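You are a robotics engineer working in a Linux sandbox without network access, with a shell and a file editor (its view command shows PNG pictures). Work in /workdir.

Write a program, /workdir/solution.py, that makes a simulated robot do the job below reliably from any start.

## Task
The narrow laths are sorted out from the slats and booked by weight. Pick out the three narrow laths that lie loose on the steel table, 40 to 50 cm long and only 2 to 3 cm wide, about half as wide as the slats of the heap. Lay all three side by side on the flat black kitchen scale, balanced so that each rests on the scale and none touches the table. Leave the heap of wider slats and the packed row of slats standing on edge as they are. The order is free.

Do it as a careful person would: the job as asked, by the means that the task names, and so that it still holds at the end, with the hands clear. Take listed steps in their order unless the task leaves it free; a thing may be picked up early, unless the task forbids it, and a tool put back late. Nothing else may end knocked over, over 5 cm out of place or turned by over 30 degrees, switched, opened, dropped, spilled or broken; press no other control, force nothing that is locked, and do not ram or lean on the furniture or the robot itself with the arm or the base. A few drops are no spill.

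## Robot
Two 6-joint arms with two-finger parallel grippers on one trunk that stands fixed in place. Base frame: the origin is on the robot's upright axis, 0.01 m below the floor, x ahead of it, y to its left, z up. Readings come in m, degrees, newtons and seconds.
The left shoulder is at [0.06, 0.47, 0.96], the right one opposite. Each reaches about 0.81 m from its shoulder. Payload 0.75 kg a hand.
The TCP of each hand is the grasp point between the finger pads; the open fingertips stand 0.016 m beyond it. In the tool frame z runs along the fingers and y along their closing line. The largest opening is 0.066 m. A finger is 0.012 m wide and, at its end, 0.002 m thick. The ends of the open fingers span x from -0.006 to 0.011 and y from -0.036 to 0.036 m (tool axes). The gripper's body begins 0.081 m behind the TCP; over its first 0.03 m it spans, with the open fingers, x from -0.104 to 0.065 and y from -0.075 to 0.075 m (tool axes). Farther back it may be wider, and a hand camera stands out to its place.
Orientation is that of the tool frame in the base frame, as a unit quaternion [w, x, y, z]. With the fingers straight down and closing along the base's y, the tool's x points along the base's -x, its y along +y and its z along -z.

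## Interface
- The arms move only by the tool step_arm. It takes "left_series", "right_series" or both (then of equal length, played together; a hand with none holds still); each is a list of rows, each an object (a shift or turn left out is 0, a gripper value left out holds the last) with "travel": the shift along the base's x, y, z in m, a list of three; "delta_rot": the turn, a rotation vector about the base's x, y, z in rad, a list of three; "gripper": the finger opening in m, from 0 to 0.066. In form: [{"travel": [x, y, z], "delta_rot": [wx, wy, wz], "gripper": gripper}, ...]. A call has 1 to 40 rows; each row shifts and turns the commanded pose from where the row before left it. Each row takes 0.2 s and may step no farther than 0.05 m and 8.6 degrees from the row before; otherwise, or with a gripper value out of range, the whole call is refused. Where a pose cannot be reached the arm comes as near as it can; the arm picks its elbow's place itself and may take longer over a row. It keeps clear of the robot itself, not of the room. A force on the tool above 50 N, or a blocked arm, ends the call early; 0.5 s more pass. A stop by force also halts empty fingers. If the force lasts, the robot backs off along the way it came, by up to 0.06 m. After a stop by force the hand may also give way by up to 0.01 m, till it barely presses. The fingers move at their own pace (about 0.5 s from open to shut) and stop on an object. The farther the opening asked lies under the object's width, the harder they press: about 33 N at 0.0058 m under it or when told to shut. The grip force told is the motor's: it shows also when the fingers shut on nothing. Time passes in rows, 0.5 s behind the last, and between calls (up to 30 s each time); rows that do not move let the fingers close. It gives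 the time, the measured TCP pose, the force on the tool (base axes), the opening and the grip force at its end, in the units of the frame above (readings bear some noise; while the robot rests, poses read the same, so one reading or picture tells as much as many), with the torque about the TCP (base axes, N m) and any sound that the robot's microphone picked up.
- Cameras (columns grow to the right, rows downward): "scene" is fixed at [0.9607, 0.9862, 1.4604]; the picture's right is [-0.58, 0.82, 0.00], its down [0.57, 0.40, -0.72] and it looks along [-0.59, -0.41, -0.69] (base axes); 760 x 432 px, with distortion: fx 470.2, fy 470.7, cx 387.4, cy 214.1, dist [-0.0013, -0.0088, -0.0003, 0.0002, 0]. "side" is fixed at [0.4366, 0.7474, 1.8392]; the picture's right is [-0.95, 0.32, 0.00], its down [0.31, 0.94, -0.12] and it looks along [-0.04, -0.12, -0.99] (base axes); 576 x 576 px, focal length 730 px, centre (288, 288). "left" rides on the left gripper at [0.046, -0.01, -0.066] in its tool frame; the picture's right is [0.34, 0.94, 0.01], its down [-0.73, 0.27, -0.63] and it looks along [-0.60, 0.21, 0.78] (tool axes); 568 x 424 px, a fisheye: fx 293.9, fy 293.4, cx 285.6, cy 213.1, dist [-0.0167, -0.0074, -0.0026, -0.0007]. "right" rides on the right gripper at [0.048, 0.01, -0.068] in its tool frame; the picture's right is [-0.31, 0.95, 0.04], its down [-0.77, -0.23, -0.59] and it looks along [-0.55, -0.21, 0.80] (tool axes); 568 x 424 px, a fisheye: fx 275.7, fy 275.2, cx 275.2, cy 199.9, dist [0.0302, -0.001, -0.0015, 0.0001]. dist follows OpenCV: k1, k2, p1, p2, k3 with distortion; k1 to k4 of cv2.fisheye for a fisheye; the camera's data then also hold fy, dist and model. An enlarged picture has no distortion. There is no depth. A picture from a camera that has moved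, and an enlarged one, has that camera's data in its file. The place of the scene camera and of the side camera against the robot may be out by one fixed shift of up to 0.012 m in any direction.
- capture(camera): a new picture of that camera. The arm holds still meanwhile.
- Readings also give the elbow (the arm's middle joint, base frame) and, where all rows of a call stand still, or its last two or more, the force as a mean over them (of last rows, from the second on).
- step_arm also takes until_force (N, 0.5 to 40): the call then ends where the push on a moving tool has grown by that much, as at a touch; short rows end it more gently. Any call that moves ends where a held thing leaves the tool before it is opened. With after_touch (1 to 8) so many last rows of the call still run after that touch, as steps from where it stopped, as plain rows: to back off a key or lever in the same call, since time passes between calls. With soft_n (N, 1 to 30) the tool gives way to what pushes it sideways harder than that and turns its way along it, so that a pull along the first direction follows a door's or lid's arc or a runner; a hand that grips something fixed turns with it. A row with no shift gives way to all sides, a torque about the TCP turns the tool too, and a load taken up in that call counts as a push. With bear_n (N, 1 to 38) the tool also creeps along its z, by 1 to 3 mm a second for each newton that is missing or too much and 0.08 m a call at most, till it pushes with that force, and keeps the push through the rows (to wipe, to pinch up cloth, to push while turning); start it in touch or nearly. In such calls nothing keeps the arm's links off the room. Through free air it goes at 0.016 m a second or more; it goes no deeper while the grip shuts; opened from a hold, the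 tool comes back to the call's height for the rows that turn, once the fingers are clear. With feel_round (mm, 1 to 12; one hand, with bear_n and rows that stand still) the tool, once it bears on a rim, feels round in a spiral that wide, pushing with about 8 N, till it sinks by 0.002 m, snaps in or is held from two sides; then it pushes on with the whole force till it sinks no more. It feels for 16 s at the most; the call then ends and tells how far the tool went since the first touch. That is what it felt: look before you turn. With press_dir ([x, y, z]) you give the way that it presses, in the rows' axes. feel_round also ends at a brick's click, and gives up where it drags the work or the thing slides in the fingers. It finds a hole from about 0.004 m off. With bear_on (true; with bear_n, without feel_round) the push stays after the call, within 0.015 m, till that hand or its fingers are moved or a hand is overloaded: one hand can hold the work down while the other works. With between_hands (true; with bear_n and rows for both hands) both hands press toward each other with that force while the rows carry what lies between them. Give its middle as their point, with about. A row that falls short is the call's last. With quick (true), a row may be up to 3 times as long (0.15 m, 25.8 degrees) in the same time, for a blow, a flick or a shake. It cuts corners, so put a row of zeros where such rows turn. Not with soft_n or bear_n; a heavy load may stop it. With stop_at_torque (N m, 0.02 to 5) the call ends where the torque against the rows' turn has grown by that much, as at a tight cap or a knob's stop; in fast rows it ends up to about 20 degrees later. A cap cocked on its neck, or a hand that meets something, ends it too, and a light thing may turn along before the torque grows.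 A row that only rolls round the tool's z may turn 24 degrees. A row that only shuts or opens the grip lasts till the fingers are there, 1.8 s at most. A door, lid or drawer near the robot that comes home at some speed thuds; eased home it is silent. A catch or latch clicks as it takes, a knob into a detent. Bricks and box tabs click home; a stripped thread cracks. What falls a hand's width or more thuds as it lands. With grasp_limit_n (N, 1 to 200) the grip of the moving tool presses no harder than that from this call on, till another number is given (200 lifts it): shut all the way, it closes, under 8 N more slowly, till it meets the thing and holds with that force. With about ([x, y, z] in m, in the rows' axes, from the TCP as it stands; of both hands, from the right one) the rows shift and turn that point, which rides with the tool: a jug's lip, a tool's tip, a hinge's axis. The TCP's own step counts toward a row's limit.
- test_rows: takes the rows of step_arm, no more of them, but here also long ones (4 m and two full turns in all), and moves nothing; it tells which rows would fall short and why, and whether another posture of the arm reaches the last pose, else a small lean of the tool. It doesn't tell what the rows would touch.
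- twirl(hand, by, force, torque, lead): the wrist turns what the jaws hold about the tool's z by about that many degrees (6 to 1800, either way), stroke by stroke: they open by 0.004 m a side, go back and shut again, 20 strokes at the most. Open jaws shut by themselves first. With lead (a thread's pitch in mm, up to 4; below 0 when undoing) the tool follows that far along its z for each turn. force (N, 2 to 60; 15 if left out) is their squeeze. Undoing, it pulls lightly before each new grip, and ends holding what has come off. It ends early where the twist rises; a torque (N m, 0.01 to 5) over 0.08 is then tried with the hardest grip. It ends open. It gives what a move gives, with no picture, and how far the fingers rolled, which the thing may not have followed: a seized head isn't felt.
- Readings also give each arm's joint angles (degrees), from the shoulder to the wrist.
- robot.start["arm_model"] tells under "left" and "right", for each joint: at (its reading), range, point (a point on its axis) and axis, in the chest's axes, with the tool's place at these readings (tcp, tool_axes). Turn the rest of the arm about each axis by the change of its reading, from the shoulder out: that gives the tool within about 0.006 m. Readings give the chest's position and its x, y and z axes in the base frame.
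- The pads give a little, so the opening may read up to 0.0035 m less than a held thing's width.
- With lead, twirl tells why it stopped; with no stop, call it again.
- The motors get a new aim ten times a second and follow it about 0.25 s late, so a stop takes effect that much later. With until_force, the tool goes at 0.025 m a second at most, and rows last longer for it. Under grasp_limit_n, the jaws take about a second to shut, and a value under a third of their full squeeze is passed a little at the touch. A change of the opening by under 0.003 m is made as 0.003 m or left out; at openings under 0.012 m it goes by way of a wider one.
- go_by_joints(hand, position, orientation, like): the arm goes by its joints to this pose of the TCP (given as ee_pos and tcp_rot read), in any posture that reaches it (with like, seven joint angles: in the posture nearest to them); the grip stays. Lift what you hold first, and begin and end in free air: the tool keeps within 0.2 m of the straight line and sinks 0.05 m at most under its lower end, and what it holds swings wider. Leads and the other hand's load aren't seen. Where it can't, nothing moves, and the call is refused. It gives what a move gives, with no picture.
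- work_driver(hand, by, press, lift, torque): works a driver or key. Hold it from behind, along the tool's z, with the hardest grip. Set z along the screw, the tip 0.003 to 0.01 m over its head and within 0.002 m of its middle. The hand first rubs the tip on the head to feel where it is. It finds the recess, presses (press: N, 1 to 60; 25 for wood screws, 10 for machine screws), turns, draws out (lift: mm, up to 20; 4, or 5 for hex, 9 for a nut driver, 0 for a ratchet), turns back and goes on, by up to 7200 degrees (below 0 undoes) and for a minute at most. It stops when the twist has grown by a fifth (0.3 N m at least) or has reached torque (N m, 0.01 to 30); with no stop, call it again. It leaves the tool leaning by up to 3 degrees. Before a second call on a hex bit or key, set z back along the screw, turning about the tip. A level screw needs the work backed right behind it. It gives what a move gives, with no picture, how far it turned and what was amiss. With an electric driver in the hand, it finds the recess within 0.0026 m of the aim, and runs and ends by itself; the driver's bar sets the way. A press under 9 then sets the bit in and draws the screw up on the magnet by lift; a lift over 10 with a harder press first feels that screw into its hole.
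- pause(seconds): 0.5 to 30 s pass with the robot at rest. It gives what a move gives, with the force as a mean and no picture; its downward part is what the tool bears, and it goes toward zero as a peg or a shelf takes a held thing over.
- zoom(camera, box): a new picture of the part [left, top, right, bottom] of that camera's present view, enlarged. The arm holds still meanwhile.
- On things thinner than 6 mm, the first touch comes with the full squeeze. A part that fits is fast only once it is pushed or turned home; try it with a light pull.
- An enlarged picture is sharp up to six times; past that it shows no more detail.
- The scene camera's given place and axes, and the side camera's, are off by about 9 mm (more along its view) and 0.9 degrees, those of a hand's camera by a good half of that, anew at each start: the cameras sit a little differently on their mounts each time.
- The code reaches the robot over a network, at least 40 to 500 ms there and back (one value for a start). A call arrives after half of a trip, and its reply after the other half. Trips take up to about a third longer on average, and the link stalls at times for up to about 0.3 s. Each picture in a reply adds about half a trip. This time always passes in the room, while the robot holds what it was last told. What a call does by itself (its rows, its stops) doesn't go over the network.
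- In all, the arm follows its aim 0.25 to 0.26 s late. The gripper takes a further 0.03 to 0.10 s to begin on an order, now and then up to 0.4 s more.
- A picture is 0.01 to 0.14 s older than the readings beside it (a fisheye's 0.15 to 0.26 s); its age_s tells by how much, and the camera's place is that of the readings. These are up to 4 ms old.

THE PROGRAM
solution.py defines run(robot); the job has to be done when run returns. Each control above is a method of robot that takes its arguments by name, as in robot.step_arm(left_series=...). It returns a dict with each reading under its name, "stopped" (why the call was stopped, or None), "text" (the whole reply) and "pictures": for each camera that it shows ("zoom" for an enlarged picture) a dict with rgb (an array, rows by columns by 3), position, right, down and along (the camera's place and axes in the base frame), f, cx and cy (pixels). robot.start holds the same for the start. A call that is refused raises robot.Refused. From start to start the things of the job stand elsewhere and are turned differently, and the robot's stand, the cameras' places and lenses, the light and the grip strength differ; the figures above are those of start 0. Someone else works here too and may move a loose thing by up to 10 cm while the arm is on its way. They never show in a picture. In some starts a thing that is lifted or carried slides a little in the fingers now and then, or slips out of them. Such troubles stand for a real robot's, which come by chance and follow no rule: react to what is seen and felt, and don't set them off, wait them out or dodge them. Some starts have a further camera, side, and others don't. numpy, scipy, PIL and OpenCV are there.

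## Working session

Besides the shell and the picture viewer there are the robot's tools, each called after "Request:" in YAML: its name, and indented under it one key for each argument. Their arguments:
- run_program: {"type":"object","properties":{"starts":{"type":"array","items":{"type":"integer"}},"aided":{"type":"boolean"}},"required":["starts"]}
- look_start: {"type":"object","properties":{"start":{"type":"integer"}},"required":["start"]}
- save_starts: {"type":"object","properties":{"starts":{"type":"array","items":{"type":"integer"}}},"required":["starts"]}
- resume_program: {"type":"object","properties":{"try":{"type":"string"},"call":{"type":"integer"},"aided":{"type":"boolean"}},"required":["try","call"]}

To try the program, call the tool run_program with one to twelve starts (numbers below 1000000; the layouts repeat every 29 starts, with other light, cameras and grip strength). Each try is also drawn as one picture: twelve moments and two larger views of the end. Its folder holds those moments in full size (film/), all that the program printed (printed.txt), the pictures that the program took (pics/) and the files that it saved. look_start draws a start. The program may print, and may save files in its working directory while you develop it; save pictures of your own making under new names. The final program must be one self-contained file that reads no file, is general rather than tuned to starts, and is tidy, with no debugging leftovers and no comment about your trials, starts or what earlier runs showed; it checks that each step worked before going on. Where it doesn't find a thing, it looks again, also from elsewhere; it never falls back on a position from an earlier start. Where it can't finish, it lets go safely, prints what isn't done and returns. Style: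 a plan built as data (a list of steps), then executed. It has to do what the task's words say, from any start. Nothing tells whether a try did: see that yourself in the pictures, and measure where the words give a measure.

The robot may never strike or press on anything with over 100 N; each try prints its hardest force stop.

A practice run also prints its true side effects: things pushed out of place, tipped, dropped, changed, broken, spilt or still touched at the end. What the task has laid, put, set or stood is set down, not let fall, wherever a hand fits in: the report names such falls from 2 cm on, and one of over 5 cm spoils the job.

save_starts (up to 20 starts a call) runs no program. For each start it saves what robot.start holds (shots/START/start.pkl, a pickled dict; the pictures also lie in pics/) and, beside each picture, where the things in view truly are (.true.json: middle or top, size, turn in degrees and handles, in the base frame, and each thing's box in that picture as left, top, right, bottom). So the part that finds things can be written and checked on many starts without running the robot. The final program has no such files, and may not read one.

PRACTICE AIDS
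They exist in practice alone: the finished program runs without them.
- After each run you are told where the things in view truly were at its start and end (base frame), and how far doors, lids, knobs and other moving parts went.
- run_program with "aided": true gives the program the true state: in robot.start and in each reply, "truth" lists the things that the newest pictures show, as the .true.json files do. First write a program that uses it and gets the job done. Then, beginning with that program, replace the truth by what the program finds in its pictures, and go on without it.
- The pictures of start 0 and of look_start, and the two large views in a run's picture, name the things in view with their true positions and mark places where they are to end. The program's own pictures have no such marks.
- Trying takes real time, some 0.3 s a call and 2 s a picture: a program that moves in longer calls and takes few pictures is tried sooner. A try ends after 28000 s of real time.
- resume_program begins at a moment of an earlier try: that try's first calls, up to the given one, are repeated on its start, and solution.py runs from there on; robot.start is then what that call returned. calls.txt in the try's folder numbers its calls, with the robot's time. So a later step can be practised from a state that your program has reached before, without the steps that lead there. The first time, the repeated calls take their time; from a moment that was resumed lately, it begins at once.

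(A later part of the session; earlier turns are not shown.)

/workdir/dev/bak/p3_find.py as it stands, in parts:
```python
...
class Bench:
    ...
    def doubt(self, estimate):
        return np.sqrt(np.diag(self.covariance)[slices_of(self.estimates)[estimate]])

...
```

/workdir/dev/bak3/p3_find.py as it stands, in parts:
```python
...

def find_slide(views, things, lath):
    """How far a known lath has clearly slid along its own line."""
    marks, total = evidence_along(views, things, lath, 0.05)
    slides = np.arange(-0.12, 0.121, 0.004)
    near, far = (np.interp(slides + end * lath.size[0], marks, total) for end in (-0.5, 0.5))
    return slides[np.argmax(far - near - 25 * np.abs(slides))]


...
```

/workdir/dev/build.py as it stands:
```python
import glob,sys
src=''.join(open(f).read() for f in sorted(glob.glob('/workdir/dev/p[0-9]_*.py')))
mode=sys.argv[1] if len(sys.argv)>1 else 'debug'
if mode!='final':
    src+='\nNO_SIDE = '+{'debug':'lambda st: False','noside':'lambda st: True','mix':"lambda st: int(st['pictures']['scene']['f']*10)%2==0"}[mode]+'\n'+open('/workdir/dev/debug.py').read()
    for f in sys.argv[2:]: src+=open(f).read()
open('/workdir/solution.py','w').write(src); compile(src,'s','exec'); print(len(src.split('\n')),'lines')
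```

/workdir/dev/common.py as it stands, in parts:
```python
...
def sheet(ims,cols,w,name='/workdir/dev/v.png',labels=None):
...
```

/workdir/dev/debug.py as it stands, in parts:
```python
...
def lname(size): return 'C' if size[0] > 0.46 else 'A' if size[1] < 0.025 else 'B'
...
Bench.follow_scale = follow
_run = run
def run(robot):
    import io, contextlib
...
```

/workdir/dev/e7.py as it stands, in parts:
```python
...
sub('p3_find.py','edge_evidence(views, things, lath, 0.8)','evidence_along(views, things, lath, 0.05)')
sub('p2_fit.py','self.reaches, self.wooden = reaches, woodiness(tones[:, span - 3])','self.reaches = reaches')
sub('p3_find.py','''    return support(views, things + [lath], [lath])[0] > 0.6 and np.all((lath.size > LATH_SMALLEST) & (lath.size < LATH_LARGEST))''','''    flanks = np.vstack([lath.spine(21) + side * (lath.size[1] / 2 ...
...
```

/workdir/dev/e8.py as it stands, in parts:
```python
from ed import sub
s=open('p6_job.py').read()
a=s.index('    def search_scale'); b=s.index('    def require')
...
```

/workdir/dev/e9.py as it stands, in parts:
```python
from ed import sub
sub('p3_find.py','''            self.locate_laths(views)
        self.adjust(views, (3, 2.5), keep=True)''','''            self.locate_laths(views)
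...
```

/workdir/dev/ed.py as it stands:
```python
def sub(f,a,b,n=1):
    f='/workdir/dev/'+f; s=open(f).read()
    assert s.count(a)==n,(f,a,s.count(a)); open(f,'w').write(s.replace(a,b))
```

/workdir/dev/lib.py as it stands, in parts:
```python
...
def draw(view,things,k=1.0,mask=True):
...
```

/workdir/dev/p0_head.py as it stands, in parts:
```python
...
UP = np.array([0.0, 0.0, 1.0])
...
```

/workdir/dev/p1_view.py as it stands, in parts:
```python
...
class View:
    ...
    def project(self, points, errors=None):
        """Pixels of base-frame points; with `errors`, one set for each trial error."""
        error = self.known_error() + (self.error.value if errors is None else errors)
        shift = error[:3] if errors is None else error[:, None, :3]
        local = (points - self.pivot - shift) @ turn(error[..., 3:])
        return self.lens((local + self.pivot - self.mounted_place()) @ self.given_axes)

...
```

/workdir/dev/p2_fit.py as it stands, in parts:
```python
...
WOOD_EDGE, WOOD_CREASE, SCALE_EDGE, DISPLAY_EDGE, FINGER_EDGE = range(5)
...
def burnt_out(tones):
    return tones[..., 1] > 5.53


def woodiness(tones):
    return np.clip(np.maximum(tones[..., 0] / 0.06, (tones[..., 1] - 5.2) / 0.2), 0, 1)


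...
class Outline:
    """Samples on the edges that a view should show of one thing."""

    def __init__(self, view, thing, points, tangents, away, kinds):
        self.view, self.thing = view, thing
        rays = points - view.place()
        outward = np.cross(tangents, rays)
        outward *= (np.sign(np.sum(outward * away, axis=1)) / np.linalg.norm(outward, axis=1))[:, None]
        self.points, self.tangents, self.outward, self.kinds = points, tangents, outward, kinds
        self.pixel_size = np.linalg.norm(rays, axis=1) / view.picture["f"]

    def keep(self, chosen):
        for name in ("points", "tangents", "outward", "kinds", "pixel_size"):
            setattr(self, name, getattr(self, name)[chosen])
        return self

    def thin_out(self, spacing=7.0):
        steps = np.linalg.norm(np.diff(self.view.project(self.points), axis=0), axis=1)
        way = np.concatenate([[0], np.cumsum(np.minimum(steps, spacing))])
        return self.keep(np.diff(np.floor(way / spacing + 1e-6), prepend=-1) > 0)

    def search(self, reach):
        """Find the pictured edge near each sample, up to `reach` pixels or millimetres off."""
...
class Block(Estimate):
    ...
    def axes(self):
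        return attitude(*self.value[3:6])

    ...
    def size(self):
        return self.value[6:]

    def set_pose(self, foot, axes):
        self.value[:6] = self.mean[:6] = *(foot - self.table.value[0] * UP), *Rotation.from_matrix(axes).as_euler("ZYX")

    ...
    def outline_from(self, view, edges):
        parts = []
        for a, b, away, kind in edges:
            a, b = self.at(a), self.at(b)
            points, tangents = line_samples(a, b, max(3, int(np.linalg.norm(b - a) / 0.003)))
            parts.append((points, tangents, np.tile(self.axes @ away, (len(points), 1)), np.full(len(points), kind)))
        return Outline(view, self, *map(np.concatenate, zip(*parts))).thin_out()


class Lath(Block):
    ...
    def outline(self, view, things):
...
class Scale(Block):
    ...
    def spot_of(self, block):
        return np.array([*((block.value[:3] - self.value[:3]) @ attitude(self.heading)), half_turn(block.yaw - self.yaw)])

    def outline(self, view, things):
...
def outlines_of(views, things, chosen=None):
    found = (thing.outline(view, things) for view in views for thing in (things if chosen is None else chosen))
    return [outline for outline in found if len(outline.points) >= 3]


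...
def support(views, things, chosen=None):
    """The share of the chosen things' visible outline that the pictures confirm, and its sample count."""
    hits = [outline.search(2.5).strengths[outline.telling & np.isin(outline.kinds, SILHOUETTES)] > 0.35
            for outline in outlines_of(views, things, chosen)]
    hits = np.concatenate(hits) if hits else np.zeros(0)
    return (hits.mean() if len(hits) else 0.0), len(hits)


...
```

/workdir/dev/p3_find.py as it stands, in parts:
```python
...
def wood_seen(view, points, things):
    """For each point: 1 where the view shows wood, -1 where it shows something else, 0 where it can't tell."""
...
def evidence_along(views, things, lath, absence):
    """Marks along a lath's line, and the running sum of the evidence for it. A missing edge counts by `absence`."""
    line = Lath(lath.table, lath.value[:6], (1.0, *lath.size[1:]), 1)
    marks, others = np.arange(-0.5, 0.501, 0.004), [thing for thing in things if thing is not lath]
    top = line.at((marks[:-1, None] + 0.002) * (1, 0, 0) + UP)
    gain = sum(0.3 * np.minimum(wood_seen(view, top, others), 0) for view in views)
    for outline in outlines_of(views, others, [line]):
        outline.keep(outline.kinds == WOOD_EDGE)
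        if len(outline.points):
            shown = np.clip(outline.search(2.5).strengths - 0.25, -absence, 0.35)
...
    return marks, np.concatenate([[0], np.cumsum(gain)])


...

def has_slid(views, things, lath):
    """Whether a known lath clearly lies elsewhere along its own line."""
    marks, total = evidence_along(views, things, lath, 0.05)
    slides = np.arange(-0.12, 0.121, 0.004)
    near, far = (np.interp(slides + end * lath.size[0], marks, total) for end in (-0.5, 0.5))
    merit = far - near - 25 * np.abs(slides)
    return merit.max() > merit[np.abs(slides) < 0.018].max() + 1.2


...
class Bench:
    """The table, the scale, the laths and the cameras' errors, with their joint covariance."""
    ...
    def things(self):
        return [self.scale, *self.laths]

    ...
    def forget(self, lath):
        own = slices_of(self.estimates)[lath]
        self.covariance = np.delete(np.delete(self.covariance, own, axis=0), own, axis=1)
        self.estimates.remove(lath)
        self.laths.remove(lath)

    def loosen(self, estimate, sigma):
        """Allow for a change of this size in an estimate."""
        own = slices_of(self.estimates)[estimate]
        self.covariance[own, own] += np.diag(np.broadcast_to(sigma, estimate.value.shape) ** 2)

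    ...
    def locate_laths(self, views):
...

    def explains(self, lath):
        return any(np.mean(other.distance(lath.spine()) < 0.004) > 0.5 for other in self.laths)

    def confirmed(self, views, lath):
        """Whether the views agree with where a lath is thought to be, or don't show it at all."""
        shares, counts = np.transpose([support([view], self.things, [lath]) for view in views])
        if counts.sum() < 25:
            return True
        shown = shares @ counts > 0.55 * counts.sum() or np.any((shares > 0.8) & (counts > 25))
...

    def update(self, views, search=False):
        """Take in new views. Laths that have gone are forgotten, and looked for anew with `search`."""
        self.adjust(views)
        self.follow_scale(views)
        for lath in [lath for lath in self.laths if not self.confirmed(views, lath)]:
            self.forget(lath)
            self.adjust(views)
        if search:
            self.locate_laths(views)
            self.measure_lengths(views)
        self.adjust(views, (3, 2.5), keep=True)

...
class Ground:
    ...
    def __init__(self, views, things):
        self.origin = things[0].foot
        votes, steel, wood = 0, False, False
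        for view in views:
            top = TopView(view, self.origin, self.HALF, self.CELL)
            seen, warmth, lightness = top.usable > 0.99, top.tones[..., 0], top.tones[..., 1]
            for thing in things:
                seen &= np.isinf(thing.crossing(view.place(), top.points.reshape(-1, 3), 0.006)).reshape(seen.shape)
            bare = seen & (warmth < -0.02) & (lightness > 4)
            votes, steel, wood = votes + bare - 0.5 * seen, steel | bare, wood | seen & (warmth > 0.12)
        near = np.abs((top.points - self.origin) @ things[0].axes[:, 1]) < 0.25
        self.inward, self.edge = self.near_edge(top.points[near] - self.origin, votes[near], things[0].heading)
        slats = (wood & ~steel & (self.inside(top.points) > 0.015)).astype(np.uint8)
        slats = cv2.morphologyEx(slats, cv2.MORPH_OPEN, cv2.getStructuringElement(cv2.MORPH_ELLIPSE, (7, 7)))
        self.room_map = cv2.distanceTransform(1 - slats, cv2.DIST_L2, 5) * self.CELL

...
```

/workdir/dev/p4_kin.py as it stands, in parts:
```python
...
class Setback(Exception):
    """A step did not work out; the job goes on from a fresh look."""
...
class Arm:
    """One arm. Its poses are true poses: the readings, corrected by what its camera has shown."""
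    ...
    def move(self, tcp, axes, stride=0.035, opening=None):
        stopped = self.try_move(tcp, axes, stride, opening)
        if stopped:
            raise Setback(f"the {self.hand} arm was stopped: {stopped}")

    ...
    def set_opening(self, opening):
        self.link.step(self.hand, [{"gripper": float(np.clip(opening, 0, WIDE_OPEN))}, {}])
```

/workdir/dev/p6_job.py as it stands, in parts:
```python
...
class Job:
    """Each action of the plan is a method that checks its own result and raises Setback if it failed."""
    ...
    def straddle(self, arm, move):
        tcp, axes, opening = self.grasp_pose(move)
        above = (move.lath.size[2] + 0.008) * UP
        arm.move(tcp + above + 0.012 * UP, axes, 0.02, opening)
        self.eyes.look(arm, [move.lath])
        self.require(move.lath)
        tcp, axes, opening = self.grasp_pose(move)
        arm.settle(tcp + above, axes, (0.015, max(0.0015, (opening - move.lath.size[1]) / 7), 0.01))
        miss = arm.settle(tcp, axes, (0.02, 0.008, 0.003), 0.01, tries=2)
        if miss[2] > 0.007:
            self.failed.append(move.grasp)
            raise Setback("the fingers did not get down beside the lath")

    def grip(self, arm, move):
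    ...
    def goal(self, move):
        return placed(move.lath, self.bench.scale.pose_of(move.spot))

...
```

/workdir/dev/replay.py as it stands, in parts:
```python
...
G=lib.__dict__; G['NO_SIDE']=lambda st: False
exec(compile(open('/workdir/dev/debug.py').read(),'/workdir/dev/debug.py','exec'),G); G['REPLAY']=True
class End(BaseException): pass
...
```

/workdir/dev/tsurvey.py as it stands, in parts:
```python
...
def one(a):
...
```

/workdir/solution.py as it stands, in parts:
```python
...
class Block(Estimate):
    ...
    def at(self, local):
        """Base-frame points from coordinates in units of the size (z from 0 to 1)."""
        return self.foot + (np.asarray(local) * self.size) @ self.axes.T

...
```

View /workdir/dev/v.png

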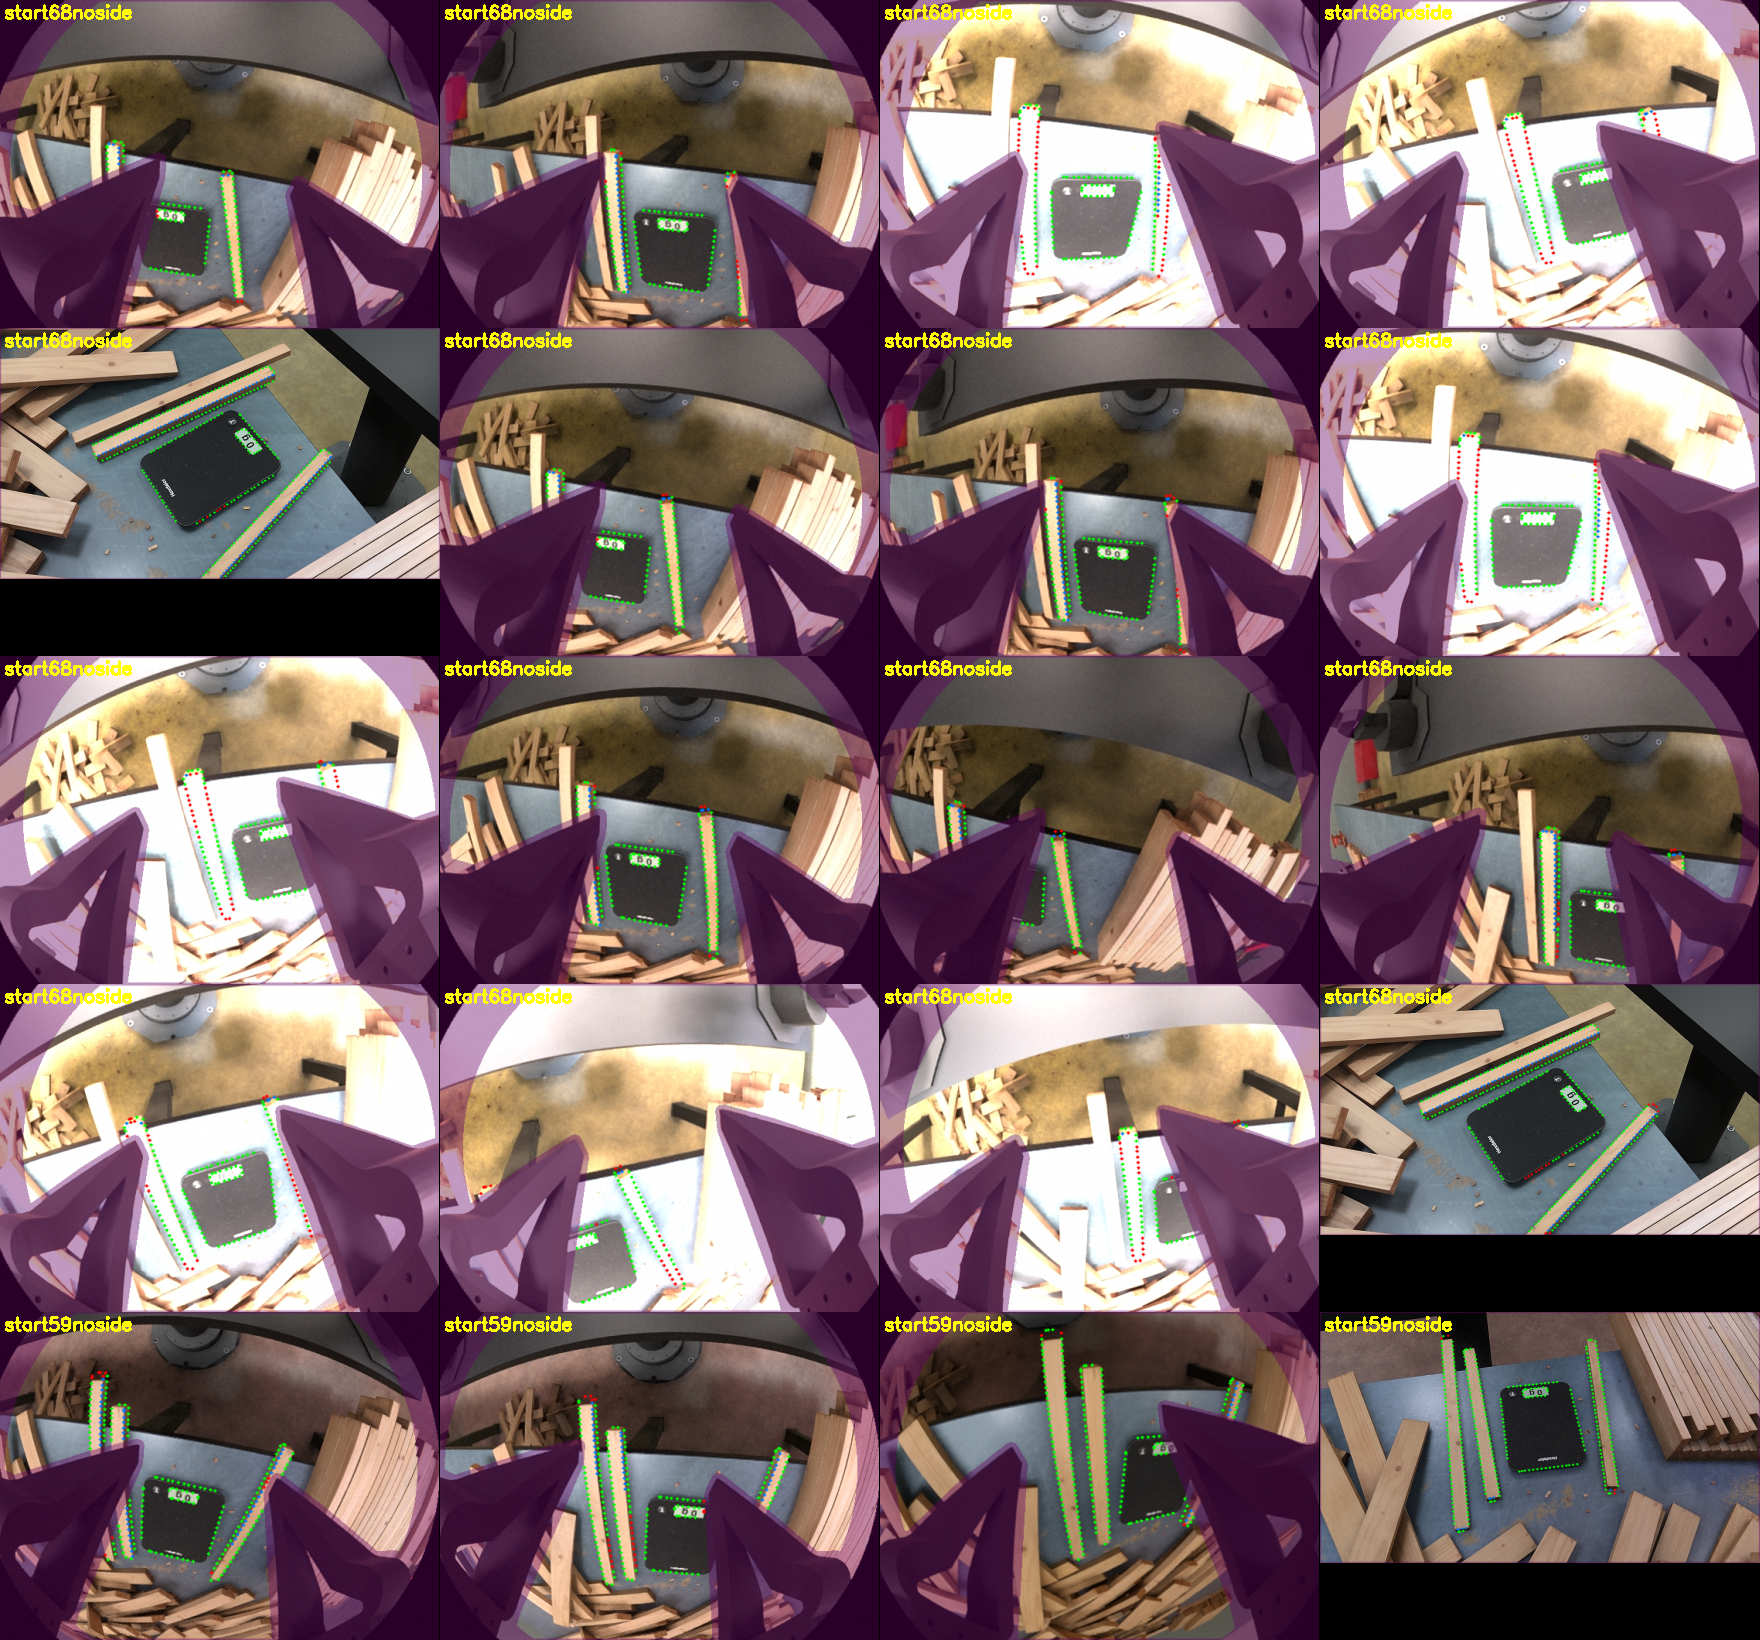

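```bash
cd /workdir/dev; cat > t33.py <<'E'
from tsurvey import *
_g=G['grow_lath']; L=[]
def g(views,things,lath):
    s0=things[0].spot_of(lath); ok=_g(views,things,lath)
    L.append('%d %s -> %s %s %s sup %s'%(len(views),G['fmt'](s0),G['fmt'](things[0].spot_of(lath)),ok,(lath.size*1000).round(),[(round(float(a),1),n) for a,n in (support([v],things+[lath],[lath]) for v in views)])); return ok
G['grow_lath']=g
print(one(tuple(sys.argv[1].split(':')))); print('\n'.join(L[:30]))
E
python t33.py 010_start68:noside | cut -c1-230
```

```text
BAD n2 t-5 21 6 1 0 66 1 2 e-0.00
5 ( -72  136   2  11.9) -> (  33  162  -2  13.5) True [481.  22.  17.] sup [(1.0, 53), (0.8, 16), (0.9, 30), (0.8, 8), (1.0, 86)]
5 (  70 -194   2  -3.4) -> ( -61 -181   2  -4.7) False [501.  28.  17.] sup [(0.9, 29), (0.8, 50), (0.7, 29), (0.8, 49), (1.0, 117)]
5 ( 171  -10   2 -75.4) -> ( 243 -186   1 -72.1) False [208.   7.  19.] sup [(1.0, 6), (0.9, 21), (1.0, 18), (1.0, 21), (0.5, 46)]
5 ( 171  -10   2 -75.4) -> ( 243 -186   1 -72.1) False [208.   7.  19.] sup [(1.0, 6), (0.9, 21), (1.0, 18), (1.0, 21), (0.5, 46)]
5 (  58 -138   2  -3.4) -> ( -33 -134   1  -3.9) True [407.  29.  21.] sup [(1.0, 13), (1.0, 49), (0.8, 35), (0.9, 37), (1.0, 101)]
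5 ( -75  110   2  -0.2) -> ( 625   77   0  -6.7) False [186.  26.  20.] sup [(0.0, 0), (0.0, 0), (0.8, 4), (0.8, 9), (0.0, 0)]
5 (  97  157   2  -0.2) -> ( 190  203  19  14.4) False [199.  26.  21.] sup [(0.7, 9), (0.0, 0), (0.2, 4), (0.0, 0), (0.0, 7)]
5 ( -77 -180   2  -3.3) -> ( -61 -182   1  -4.4) False [502.  28.  16.] sup [(0.9, 27), (0.7, 48), (0.7, 29), (0.7, 51), (1.0, 101)]
5 (  27 -188   2  -6.3) -> ( -61 -182   1  -4.4) False [502.  28.  16.] sup [(0.9, 26), (0.7, 48), (0.7, 29), (0.7, 51), (1.0, 101)]
5 (   4 -108   2  -0.3) -> ( 667 -100  -0   0.1) False [214.  26.  19.] sup [(0.3, 3), (0.0, 0), (0.0, 0), (0.4, 8), (0.0, 0)]
5 (   4 -108   2  -0.3) -> ( 667 -100  -0   0.1) False [214.  26.  19.] sup [(0.3, 3), (0.0, 0), (0.0, 0), (0.4, 8), (0.0, 0)]
5 ( 172  -13   2 -72.3) -> ( 250 -210   1 -71.1) False [259.   3.  20.] sup [(0.8, 6), (0.9, 24), (1.0, 17), (0.9, 24), (0.4, 55)]
5 ( 172   -9   2 -75.3) -> ( 332 -456  -0 -70.7) False [204.  25.  20.] sup [(0.0, 0), (0.2, 6), (0.0, 0), (0.4, 7), (0.0, 0)]
5 ( -36  104   2   8.7) -> ( 655   81   0  -3.1) False [213.  27.  21.] sup [(0.0, 0), (0.0, 0), (0.4, 5), (0.8, 8), (0.0, 0)]
5 ( 176   47   2 -87.3) -> ( 127  486  -1 -85.8) False [200.  26.  20.] sup [(0.0, 0), (0.0, 0), (0.0, 0), (0.0, 0), (0.0, 0)]
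5 ( 223 -197   2  -0.3) -> ( -61 -182   1  -4.5) False [502.  28.  16.] sup [(0.9, 26), (0.7, 48), (0.7, 29), (0.7, 51), (1.0, 101)]
5 (-287  189   2  23.7) -> (-675   17   0  23.9) False [200.  26.  20.] sup [(0.0, 0), (0.0, 0), (0.0, 0), (0.0, 0), (0.0, 0)]
5 ( -77 -180   2  -3.3) -> ( -61 -182   1  -4.5) False [502.  28.  16.] sup [(0.9, 26), (0.7, 48), (0.7, 30), (0.7, 51), (1.0, 101)]
5 (  27 -188   2  -6.3) -> ( -61 -182   1  -4.5) False [502.  28.  16.] sup [(0.9, 26), (0.7, 48), (0.7, 30), (0.7, 51), (1.0, 101)]
5 (   4 -108   2  -0.3) -> ( 643  -99   0  -0.4) False [191.  26.  21.] sup [(0.0, 0), (0.0, 0), (0.7, 3), (0.3, 7), (0.0, 0)]
5 (   4 -108   2  -0.3) -> ( 643  -99   0  -0.4) False [191.  26.  21.] sup [(0.0, 0), (0.0, 0), (0.7, 3), (0.3, 7), (0.0, 0)]
5 ( 172  -13   2 -72.3) -> ( 254 -223   1 -70.8) False [285.   3.  20.] sup [(1.0, 5), (0.8, 26), (1.0, 17), (0.9, 24), (0.4, 56)]
5 ( 172   -9   2 -75.3) -> (  31  444   3 -70.9) False [200.  26.  20.] sup [(0.0, 0), (0.0, 0), (0.0, 0), (0.0, 0), (0.0, 0)]
5 ( -32  108   2   8.7) -> ( 340  181   0  13.3) False [205.  27.  19.] sup [(0.5, 13), (0.8, 6), (0.4, 10), (0.0, 0), (0.0, 0)]
5 ( 176   47   2 -87.3) -> ( 123  484  -2 -85.6) False [200.  26.  20.] sup [(0.0, 0), (0.0, 0), (0.0, 0), (0.0, 0), (0.0, 0)]
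5 ( 223 -197   2  -0.3) -> ( -61 -182   1  -4.5) False [502.  28.  16.] sup [(0.9, 26), (0.7, 48), (0.7, 30), (0.7, 51), (1.0, 101)]
5 (-287  189   2  23.7) -> (-675   17   0  23.9) False [200.  26.  20.] sup [(0.0, 0), (0.0, 0), (0.0, 0), (0.0, 0), (0.0, 0)]
11 ( -84 -180   2  -5.9) -> ( -60 -182   1  -4.5) False [502.  29.  16.] sup [(0.9, 24), (0.8, 48), (0.7, 32), (0.7, 50), (0.9, 28), (0.8, 23), (0.8, 67), (0.8, 43), (0.2, 6), (0.8, 45), (1.0, 100)]
11 (  -8 -184   2  -5.9) -> ( -60 -182   1  -4.5) False [502.  29.  16.] sup [(0.9, 24), (0.8, 48), (0.7, 32), (0.7, 50), (0.9, 28), (0.8, 23), (0.8, 67), (0.8, 43), (0.2, 6), (0.8, 45), (1.0, 100)]
11 (  28 -188   2  -5.9) -> ( -60 -182   1  -4.5) False [502.  29.  16.] sup [(0.9, 24), (0.8, 48), (0.7, 32), (0.7, 50), (0.9, 28), (0.8, 23), (0.8, 67), (0.8, 43), (0.2, 6), (0.8, 45), (1.0, 100)]
```

```bash
cd /workdir/dev; python - <<'E'
from ed import sub
sub('p2_fit.py','''    return tones[..., 1] > 5.53
''','''    return (tones[..., 1] > 5.5) & (np.abs(tones[..., 0]) < 0.02)
''')
sub('p2_fit.py','''    return np.clip(np.maximum(tones[..., 0] / 0.06, (tones[..., 1] - 5.2) / 0.2), 0, 1)
''','''    """Wood is warm, or so light that it has lost its colour; steel stays bluish."""
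    warmth, lightness = tones[..., 0], tones[..., 1]
    return np.clip(np.maximum(warmth / 0.06, np.minimum((lightness - 5.2) / 0.2, 1.4 + warmth / 0.02)), 0, 1)
''')
sub('p3_find.py','''            seen, warmth, lightness = top.usable > 0.99, top.tones[..., 0], top.tones[..., 1]
''','''            seen, warmth, lightness = (top.usable > 0.99) & ~burnt_out(top.tones), top.tones[..., 0], top.tones[..., 1]
''')
E
python t33.py 010_start68:noside | cut -c1-230 | head -5;  ALL=1 OMP_NUM_THREADS=1 python tsurvey.py '00[789]*' '010*' | cut -c1-140
```

```text
BAD n3 t-8 27 8 1 1 60 0 1 e-0.20
5 ( -72  136   2  11.9) -> (  33  162  -2  13.5) True [481.  22.  17.] sup [(1.0, 53), (0.8, 16), (0.7, 38), (0.8, 8), (1.0, 86)]
5 (  30 -138   2  -6.4) -> ( -33 -134   1  -3.9) True [407.  29.  21.] sup [(1.0, 13), (1.0, 49), (0.8, 37), (0.8, 43), (1.0, 101)]
5 (  71 -195   2  -3.3) -> ( -61 -182   1  -4.5) True [502.  28.  16.] sup [(0.9, 24), (0.7, 48), (0.7, 29), (0.7, 50), (1.0, 100)]
007_start0 n3 t-5 1 3 1 1 2 2 1 e-0.20 | n3 t-6 4 2 1 1 4 1 1 e-0.20 | BAD n3 t-8 13 5 1 1 37 1 1 e-0.20
007_start1 n3 t+2 3 1 1 1 1 1 1 e-0.20 | n3 t+0 4 0 1 1 5 1 1 e-0.20 | n3 t-2 2 3 1 1 5 0 1 e-0.20
007_start15 n3 t-2 1 3 1 0 3 1 1 e-0.19 | n3 t-2 1 3 0 1 5 0 1 e-0.19 | n3 t-4 2 3 1 0 7 1 1 e-0.20
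007_start19 n3 t-2 2 2 2 1 4 2 1 e-0.20 | BAD n3 t-2 16 3 1 0 29 0 1 e-0.20 | BAD n3 t-4 50 4 1 0 99 1 1 e-0.21
007_start20 n3 t-2 1 1 1 1 1 1 1 e-0.20 | n3 t-4 3 2 1 1 2 2 0 e-0.20 | n3 t-5 3 3 1 1 10 1 1 e-0.20
007_start22 n3 t-0 0 2 1 0 3 1 1 e-0.21 | n3 t-1 1 3 1 0 2 2 1 e-0.21 | n3 t-2 2 4 1 0 3 2 1 e-0.21
008_start40 n3 t-4 2 3 1 0 2 1 1 e-0.19 |  | n3 t-2 3 3 1 0 9 1 1 e-0.19
008_start41 n3 t-3 1 2 1 0 2 0 1 e-0.19 | n3 t-4 1 3 1 0 5 0 0 e-0.20 | n3 t+0 2 2 1 0 3 0 1 e-0.19
008_start42 n3 t-4 1 3 1 1 2 1 1 e-0.20 | n3 t-5 3 4 1 1 3 1 1 e-0.20 | n3 t-2 2 3 1 1 3 0 1 e-0.20
008_start43 n3 t+2 1 1 0 0 7 2 1 e-0.19 | n3 t-3 3 2 1 0 2 0 1 e-0.19 | n3 t-1 3 2 1 0 5 0 1 e-0.20
008_start44 n3 t-1 1 0 1 0 3 0 1 e-0.19 | n3 t-2 1 1 1 0 1 0 1 e-0.19 | n3 t-3 2 3 1 0 6 1 1 e-0.19
008_start45 BAD n3 t-11 232 125 0 91 26 0 6 e-0.08 |  | BAD n2 t-10 194 124 0 90 16 0 0 e-0.18
008_start47 n3 t+1 1 0 1 0 4 1 1 e-0.20 | n3 t+1 3 1 1 1 8 1 1 e-0.21 | n3 t-6 1 4 1 0 4 1 1 e-0.21
008_start53 n3 t-2 1 2 1 0 1 1 1 e-0.20 | n3 t-1 6 4 1 0 8 2 1 e-0.20 | BAD n3 t-4 28 7 1 0 57 3 2 e-0.20
009_start45 n3 t-3 1 1 0 1 1 0 1 e-0.21 |  | n3 t-2 1 2 1 1 6 0 1 e-0.21
009_start48 n3 t-3 1 1 1 0 3 0 1 e-0.20 |  | BAD n3 t-3 14 5 1 1 22 1 2 e-0.20
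009_start49 n3 t-7 2 3 0 1 5 0 1 e-0.20 |  | n3 t-6 4 3 1 1 7 1 2 e-0.20
009_start50 n3 t+1 4 2 1 1 6 1 1 e-0.20 |  | BAD n3 t-0 42 1 1 1 82 1 1 e-0.20
009_start55 n3 t-5 3 3 1 1 10 0 1 e-0.20 |  | n3 t-3 2 2 0 1 5 0 1 e-0.20
009_start56 n3 t+2 2 1 1 1 7 1 1 e-0.20 |  | n3 t-2 3 5 1 1 6 1 1 e-0.20
009_start57 n3 t-7 1 3 1 1 3 0 1 e-0.19 |  | BAD n3 t-2 27 89 17 14 43 0 1 e-0.18
009_start58 n3 t-6 1 4 1 1 5 1 0 e-0.20 |  | BAD n3 t-7 8 5 1 1 36 2 1 e-0.20
010_start50 n3 t+2 1 1 1 1 3 1 1 e-0.20 | n3 t+0 4 2 1 1 6 1 1 e-0.20 | BAD n3 t-2 41 1 1 1 95 1 1 e-0.21
010_start59 n3 t-3 1 2 1 1 1 1 1 e-0.20 | n3 t-4 6 5 1 1 15 1 1 e-0.20 | n3 t-3 3 3 1 1 5 1 1 e-0.20
010_start60 n3 t+4 1 1 1 0 5 1 1 e-0.19 | n3 t+3 1 1 1 0 7 1 1 e-0.19 | n3 t-0 1 2 1 0 3 1 1 e-0.19
010_start61 n3 t-1 2 1 1 1 3 1 1 e-0.20 | n3 t-3 5 1 1 1 7 1 1 e-0.20 | BAD n3 t-3 12 4 0 1 29 1 1 e-0.20
010_start62 n3 t-0 1 1 1 0 2 1 1 e-0.21 | n3 t+0 3 2 1 0 2 1 1 e-0.21 | BAD n3 t-1 4 2 1 0 18 0 1 e-0.21
010_start63 n3 t-4 2 2 1 1 2 2 1 e-0.20 | n3 t-3 3 2 1 1 6 1 1 e-0.20 | BAD n3 t+2 23 7 1 2 60 1 1 e-0.20
010_start64 n3 t+1 1 1 1 1 2 1 1 e-0.20 | n3 t+1 2 2 1 0 1 1 1 e-0.20 | n3 t+3 4 2 1 1 8 1 1 e-0.20
010_start65 n3 t+3 1 1 1 0 5 1 1 e-0.19 | n3 t+3 2 0 0 0 6 1 1 e-0.19 | n3 t-1 1 3 0 0 2 1 1 e-0.20
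010_start66 n3 t+4 1 1 0 0 3 1 1 e-0.20 | BAD n3 t+3 9 1 0 0 12 2 1 e-0.20 | BAD n3 t+3 9 2 1 0 18 1 1 e-0.21
010_start67 n3 t+1 1 0 0 0 5 1 1 e-0.19 | n3 t+1 1 2 1 0 4 1 1 e-0.19 | BAD n3 t+4 43 10 1 1 87 1 1 e-0.19
010_start68 BAD n3 t-9 2 4 1 0 3 2 1 e-0.20 | BAD n3 t-8 27 8 1 1 60 0 1 e-0.20 | BAD n3 t-7 29 6 1 1 57 1 1 e-0.20
33 runs
numpy/_core/fromnumeric.py:3860: RuntimeWarning: Mean of empty slice.
  return _methods._mean(a, axis=axis, dtype=dtype,
numpy/_core/_methods.py:136: RuntimeWarning: invalid value encountered in divide
  ret = um.true_divide(
numpy/_core/fromnumeric.py:3860: RuntimeWarning: Mean of empty slice.
  return _methods._mean(a, axis=axis, dtype=dtype,
numpy/_core/_methods.py:136: RuntimeWarning: invalid value encountered in divide
  ret = um.true_divide(
numpy/_core/fromnumeric.py:3860: RuntimeWarning: Mean of empty slice.
  return _methods._mean(a, axis=axis, dtype=dtype,
numpy/_core/_methods.py:136: RuntimeWarning: invalid value encountered in divide
  ret = um.true_divide(
```

```bash
cd /workdir/dev; python - <<'E'
from ed import sub
sub('p3_find.py','''def has_slid(views, things, lath):
    """Whether a known lath clearly lies elsewhere along its own line."""
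''','''def find_slide(views, things, lath):
    """How far a known lath has clearly slid along its own line; 0 where that is in doubt."""
''')
sub('p3_find.py','''    return merit.max() > merit[np.abs(slides) < 0.018].max() + 1.2
''','''    return slides[np.argmax(merit)] * (merit.max() > merit[np.abs(slides) < 0.018].max() + 1.2)
''')
sub('p3_find.py','''        if counts.sum() < 25:
            return True
        shown = shares @ counts > 0.55 * counts.sum() or np.any((shares > 0.8) & (counts > 25))
        return shown and not has_slid(views, self.things, lath)
''','''        return counts.sum() < 25 or shares @ counts > 0.55 * counts.sum() or np.any((shares > 0.8) & (counts > 25))
''')
sub('p3_find.py','''    def explains(self, lath):
''','''    def follow_slides(self, views):
        for lath in self.laths:
            slide = find_slide(views, self.things, lath)
            if slide:
                lath.set_pose(lath.foot + slide * lath.axes[:, 0], lath.axes)
                self.loosen(lath, self.STRETCHED)

    def explains(self, lath):
''')
sub('p3_find.py','''        if search:
            self.locate_laths(views)
''','''        self.follow_slides(views)
        if search:
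            self.locate_laths(views)
''')
sub('p3_find.py','''    top = line.at((marks[:-1, None] + 0.002) * (1, 0, 0) + UP)
    gain = sum(0.3 * np.minimum(wood_seen(view, top, others), 0) for view in views)
''','''    cores = [line.at((marks[:-1, None] + 0.002) * (1, 0, 0) + height * UP) for height in (0.1, 0.9)]
    gain = sum(-0.3 * np.any([wood_seen(view, core, others) < 0 for core in cores], axis=0) for view in views)
''')
s=open('debug.py').read()
s=s.replace('_run = run\n','''_slide = find_slide
def find_slide(views, things, lath):
    s = _slide(views, things, lath)
    if s: print('   SLID', lname(lath.size), round(s, 3))
    return s
_run = run
''')
open('debug.py','w').write(s)
E
OMP_NUM_THREADS=1 python tsurvey.py '00[789]*' '010*' 2>/dev/null | cut -c1-140
```

```text
007_start0 n3 t-5 1 3 1 1 2 2 1 e-0.20 | n3 t-6 4 2 1 1 4 1 1 e-0.20 | BAD n3 t-8 18 4 1 1 43 1 1 e-0.20
007_start19 n3 t-2 2 2 2 1 4 2 1 e-0.20 | BAD n3 t-2 8 3 1 0 14 0 1 e-0.20 | BAD n3 t-4 51 4 1 0 102 1 1 e-0.21
008_start45 BAD n1 t-6 234 124 0 90 15 0 0 e-0.00 |  | BAD n1 t-3 214 82 0 90 64 0 1 e-0.10
008_start53 n3 t-2 1 2 1 0 1 1 1 e-0.20 | BAD n3 t-0 15 3 1 0 21 2 1 e-0.20 | BAD n3 t-4 60 10 1 0 121 3 2 e-0.20
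009_start48 n3 t-3 1 1 1 0 3 0 1 e-0.20 |  | BAD n3 t-3 14 5 1 1 22 1 2 e-0.20
009_start50 n3 t+1 4 2 1 1 6 1 1 e-0.20 |  | BAD n3 t-0 42 1 1 1 82 1 1 e-0.20
009_start55 n3 t-4 3 2 1 1 5 0 1 e-0.20 |  | BAD n3 t-3 5 2 1 1 18 0 1 e-0.20
009_start56 n3 t+2 2 1 1 1 8 1 1 e-0.20 |  | BAD n3 t-2 4 5 1 1 18 1 1 e-0.20
009_start57 n3 t-7 1 3 1 1 3 0 1 e-0.19 |  | BAD n3 t-3 23 2 1 1 48 0 1 e-0.18
009_start58 n3 t-6 1 4 1 1 5 1 0 e-0.20 |  | BAD n3 t-7 8 5 1 1 36 2 1 e-0.20
010_start50 n3 t+3 1 1 1 1 3 1 1 e-0.20 | BAD n3 t+1 18 2 1 1 28 1 1 e-0.20 | BAD n3 t-2 40 1 1 1 94 1 1 e-0.21
010_start61 n3 t-1 2 1 1 1 3 1 1 e-0.20 | n3 t-3 5 1 1 1 7 1 1 e-0.20 | BAD n3 t-3 12 4 0 1 29 1 1 e-0.20
010_start62 n3 t-0 1 1 1 0 2 1 1 e-0.21 | n3 t+0 3 2 1 0 2 1 1 e-0.21 | BAD n3 t-1 4 2 1 0 18 0 1 e-0.21
010_start63 n3 t-4 2 2 1 1 2 2 1 e-0.20 | n3 t-2 1 2 1 1 0 1 1 e-0.20 | BAD n3 t+2 23 7 1 2 60 1 1 e-0.20
010_start66 n3 t+4 1 1 0 0 3 1 1 e-0.20 | BAD n3 t+3 9 1 0 0 12 2 1 e-0.20 | BAD n3 t+3 9 2 1 0 18 1 1 e-0.21
010_start67 n3 t+1 1 0 0 0 5 1 1 e-0.19 | n3 t+1 1 2 1 0 3 1 1 e-0.19 | BAD n3 t+3 44 10 1 1 88 1 1 e-0.19
010_start68 BAD n3 t-9 2 4 1 0 3 2 1 e-0.20 | BAD n3 t-8 27 8 1 1 60 0 1 e-0.20 | BAD n3 t-8 19 5 1 1 75 2 2 e-0.20
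33 runs
```

```bash
cd /workdir/dev; python - <<'E'
from ed import sub
sub('p3_find.py','''    cores = [line.at((marks[:-1, None] + 0.002) * (1, 0, 0) + height * UP) for height in (0.1, 0.9)]
    gain = sum(-0.3 * np.any([wood_seen(view, core, others) < 0 for core in cores], axis=0) for view in views)
''','''    top = line.at((marks[:-1, None] + 0.002) * (1, 0, 0) + UP)
    gain = sum(0.3 * np.minimum(wood_seen(view, top, others), 0) for view in views)
''')
E
cat > t34.py <<'E'
from tsurvey import *
_m=Bench.measure_lengths; L=[]; IM=[]
def m(self,views):
    _m(self,views); L.clear(); IM.clear()
    for l in self.laths:
        if min(abs(l.size[0]-0.405),abs(l.size[0]-0.5)+(l.size[1]<0.025))>0.02:
            L.append((G['fmt'](self.scale.spot_of(l)),l.size))
            for v in views:
                mk,t=evidence_along([v],self.things,l,0.25); L.append(np.round(np.diff(t[135:210:5]),1))
                p=v.project(l.at((0.42,0,1))); im=draw(v,self.things,4,False); x,y=(p*4).astype(int); IM.append(cv2.getRectSubPix(im,(400,400),(float(x),float(y))))
Bench.measure_lengths=m
print(one(tuple(sys.argv[1].split(':')))); [print(x) for x in L]; sheet(IM,5,360)
E
python t34.py 010_start68:noside
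```

```text
BAD n3 t-8 27 8 1 1 60 0 1 e-0.20
('(  20  159  -0  13.2)', array([0.4658, 0.0219, 0.0197]))
[ 0.7  0.7  0.7  0.4  0.4  0.7  0.3  0.3  0.3 -0.2  0.1  0.   0.   0. ]
[ 0.4  0.4  0.4  0.4  0.4  0.   0.4  0.4  0.  -0.5  0.   0.   0.   0. ]
[ 0.4  0.5  0.5  0.3  0.4  0.1  0.   0.3  0.  -0.2  0.3  0.  -0.2 -0.2]
[0. 0. 0. 0. 0. 0. 0. 0. 0. 0. 0. 0. 0. 0.]
[2.1 1.8 1.1 0.4 0.  0.  0.  0.  0.  0.  0.  0.  0.  0. ]
```

View /workdir/dev/v.png

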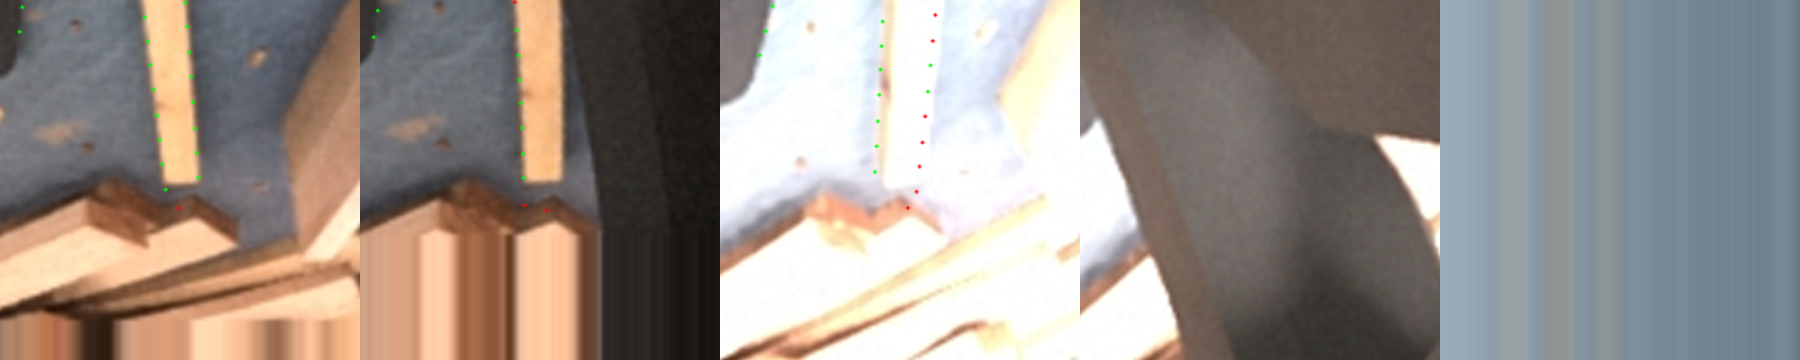

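```bash
cd /workdir/dev; python - <<'E'
from ed import sub
sub('p2_fit.py','''    def thin_out(self, spacing=7.0):
        steps = np.linalg.norm(np.diff(self.view.project(self.points), axis=0), axis=1)
        way = np.concatenate([[0], np.cumsum(np.minimum(steps, spacing))])
        return self.keep(np.diff(np.floor(way / spacing + 1e-6), prepend=-1) > 0)
''','''    def worth(self):
        """What each sample counts for: those that lie under seven pixels apart count as one."""
        ahead = self.view.project(self.points + self.SPACING * self.tangents)
        return np.minimum(np.linalg.norm(ahead - self.view.project(self.points), axis=1) / 7, 1)

    def thin_out(self):
        return self.keep(np.diff(np.floor(np.cumsum(self.worth()) + 0.5), prepend=0) > 0)
''')
sub('p2_fit.py','''    """Samples on the edges that a view should show of one thing."""
''','''    """Samples on the edges that a view should show of one thing."""
    SPACING = 0.003
''')
sub('p2_fit.py','int(np.linalg.norm(b - a) / 0.003)','int(np.linalg.norm(b - a) / Outline.SPACING)')
sub('p2_fit.py','zip(*parts))).thin_out()','zip(*parts)))')
sub('p2_fit.py','found = (thing.outline(view, things) for','found = (thing.outline(view, things).thin_out() for')
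sub('p3_find.py','''    for outline in outlines_of(views, others, [line]):
        outline.keep(outline.kinds == WOOD_EDGE)
        if len(outline.points):
            shown = np.clip(outline.search(2.5).strengths - 0.25, -absence, 0.35)
            gain += np.histogram((outline.points - lath.foot) @ lath.axes[:, 0], marks, weights=shown * outline.telling)[0]
''','''    for outline in (line.outline(view, others) for view in views):
        if len(outline.keep(outline.kinds == WOOD_EDGE).points):
            shown = np.clip(outline.search(2.5).strengths - 0.25, -absence, 0.35) * outline.telling * outline.worth()
            gain += np.histogram((outline.points - lath.foot) @ lath.axes[:, 0], marks, weights=shown)[0]
''')
E
time OMP_NUM_THREADS=1 python tsurvey.py '00[789]*' '010*' 2>/dev/null | cut -c1-140
```

```text
007_start0 n3 t-5 1 3 1 1 1 2 1 e-0.20 | n3 t-5 4 2 1 1 5 1 1 e-0.20 | BAD n3 t-8 12 5 1 1 40 1 1 e-0.20
007_start19 n3 t-2 1 2 2 1 3 2 1 e-0.20 | BAD n3 t-2 11 3 1 0 20 0 1 e-0.20 | BAD n3 t-5 43 5 1 0 87 1 1 e-0.21
008_start53 n3 t-3 1 2 1 0 1 1 1 e-0.20 | n3 t-0 4 4 1 0 3 2 1 e-0.20 | BAD n3 t-5 26 8 1 0 72 2 3 e-0.20
009_start48 n3 t-3 1 1 1 0 4 0 1 e-0.20 |  | BAD n3 t-3 6 5 1 1 15 1 2 e-0.20
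009_start50 BAD n3 t+1 10 2 1 1 31 1 1 e-0.20 |  | BAD n3 t-1 44 1 1 1 86 1 1 e-0.21
009_start55 BAD n3 t-5 4 3 1 1 15 0 1 e-0.20 |  | n3 t-3 3 3 0 1 6 0 1 e-0.20
009_start57 n3 t-7 1 3 1 0 4 0 1 e-0.19 |  | BAD n3 t-5 27 90 17 14 45 0 1 e-0.19
009_start58 n3 t-6 2 4 1 1 5 1 0 e-0.20 |  | BAD n3 t-7 16 5 1 1 32 2 1 e-0.20
010_start50 n3 t+3 1 1 1 1 3 1 1 e-0.20 | n3 t+0 5 2 1 1 6 1 1 e-0.20 | BAD n3 t-1 45 1 1 1 88 1 1 e-0.21
010_start61 n3 t-2 2 1 1 1 3 1 1 e-0.20 | n3 t-4 4 1 1 1 7 1 1 e-0.20 | BAD n3 t-3 6 3 0 1 18 1 1 e-0.20
010_start63 n3 t-4 2 2 1 1 2 2 1 e-0.20 | n3 t-3 1 2 1 1 1 1 1 e-0.20 | BAD n3 t+1 25 8 1 2 51 1 1 e-0.20
010_start67 n3 t+1 1 0 0 0 5 1 1 e-0.19 | n3 t+1 1 2 1 0 3 1 1 e-0.19 | BAD n3 t+4 45 11 1 1 93 1 2 e-0.19
010_start68 BAD n3 t-8 2 4 1 0 3 2 1 e-0.20 | BAD n3 t-8 11 4 1 1 29 0 1 e-0.20 | BAD n3 t-6 19 3 1 1 41 1 3 e-0.20
33 runs
real	2m16.115s
user	4m4.151s
sys	0m17.812s
```

```bash
cd /workdir/dev; python - <<'E'
from ed import sub
sub('p6_job.py','''            self.failed.append(move.grasp)
            raise Setback(f"the fingers closed''','''            self.failed.append(move.grasp)
            self.bench.forget(lath)
            raise Setback(f"the fingers closed''')
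E
cat > x_drop.py <<'E'

# ---- fault injection: drop during carry
_glide = Arm.glide; _amove = Arm.move; _carry = Job.carry
FAULT = {'left': 3, 'count': None, 'rng': None}
def carry(self, arm, move):
    if FAULT['rng'] is None: FAULT['rng'] = np.random.default_rng(int(self.link.robot.start['pictures']['scene']['f'] * 100))
    n = int(np.linalg.norm((self.goal(move).foot - move.lath.foot)[:2]) / 0.04) + 1
    FAULT['count'] = int(FAULT['rng'].integers(1, n + 1)) if FAULT['left'] > 0 and move.spot[2] > 0.005 and FAULT['rng'].random() < 0.7 else None
    try: _carry(self, arm, move)
    finally: FAULT['count'] = None
def amove(self, *a, **k):
    _amove(self, *a, **k)
    if FAULT['count'] is not None:
        FAULT['count'] -= 1
        if FAULT['count'] == 0:
            FAULT['count'] = None; FAULT['left'] -= 1
            self.set_opening(self.opening + 0.006); self.set_opening(0)
            raise Setback('INJECTED drop')
Job.carry = carry; Arm.move = amove
E
python build.py mix x_drop.py
```

```text
1792 lines
```

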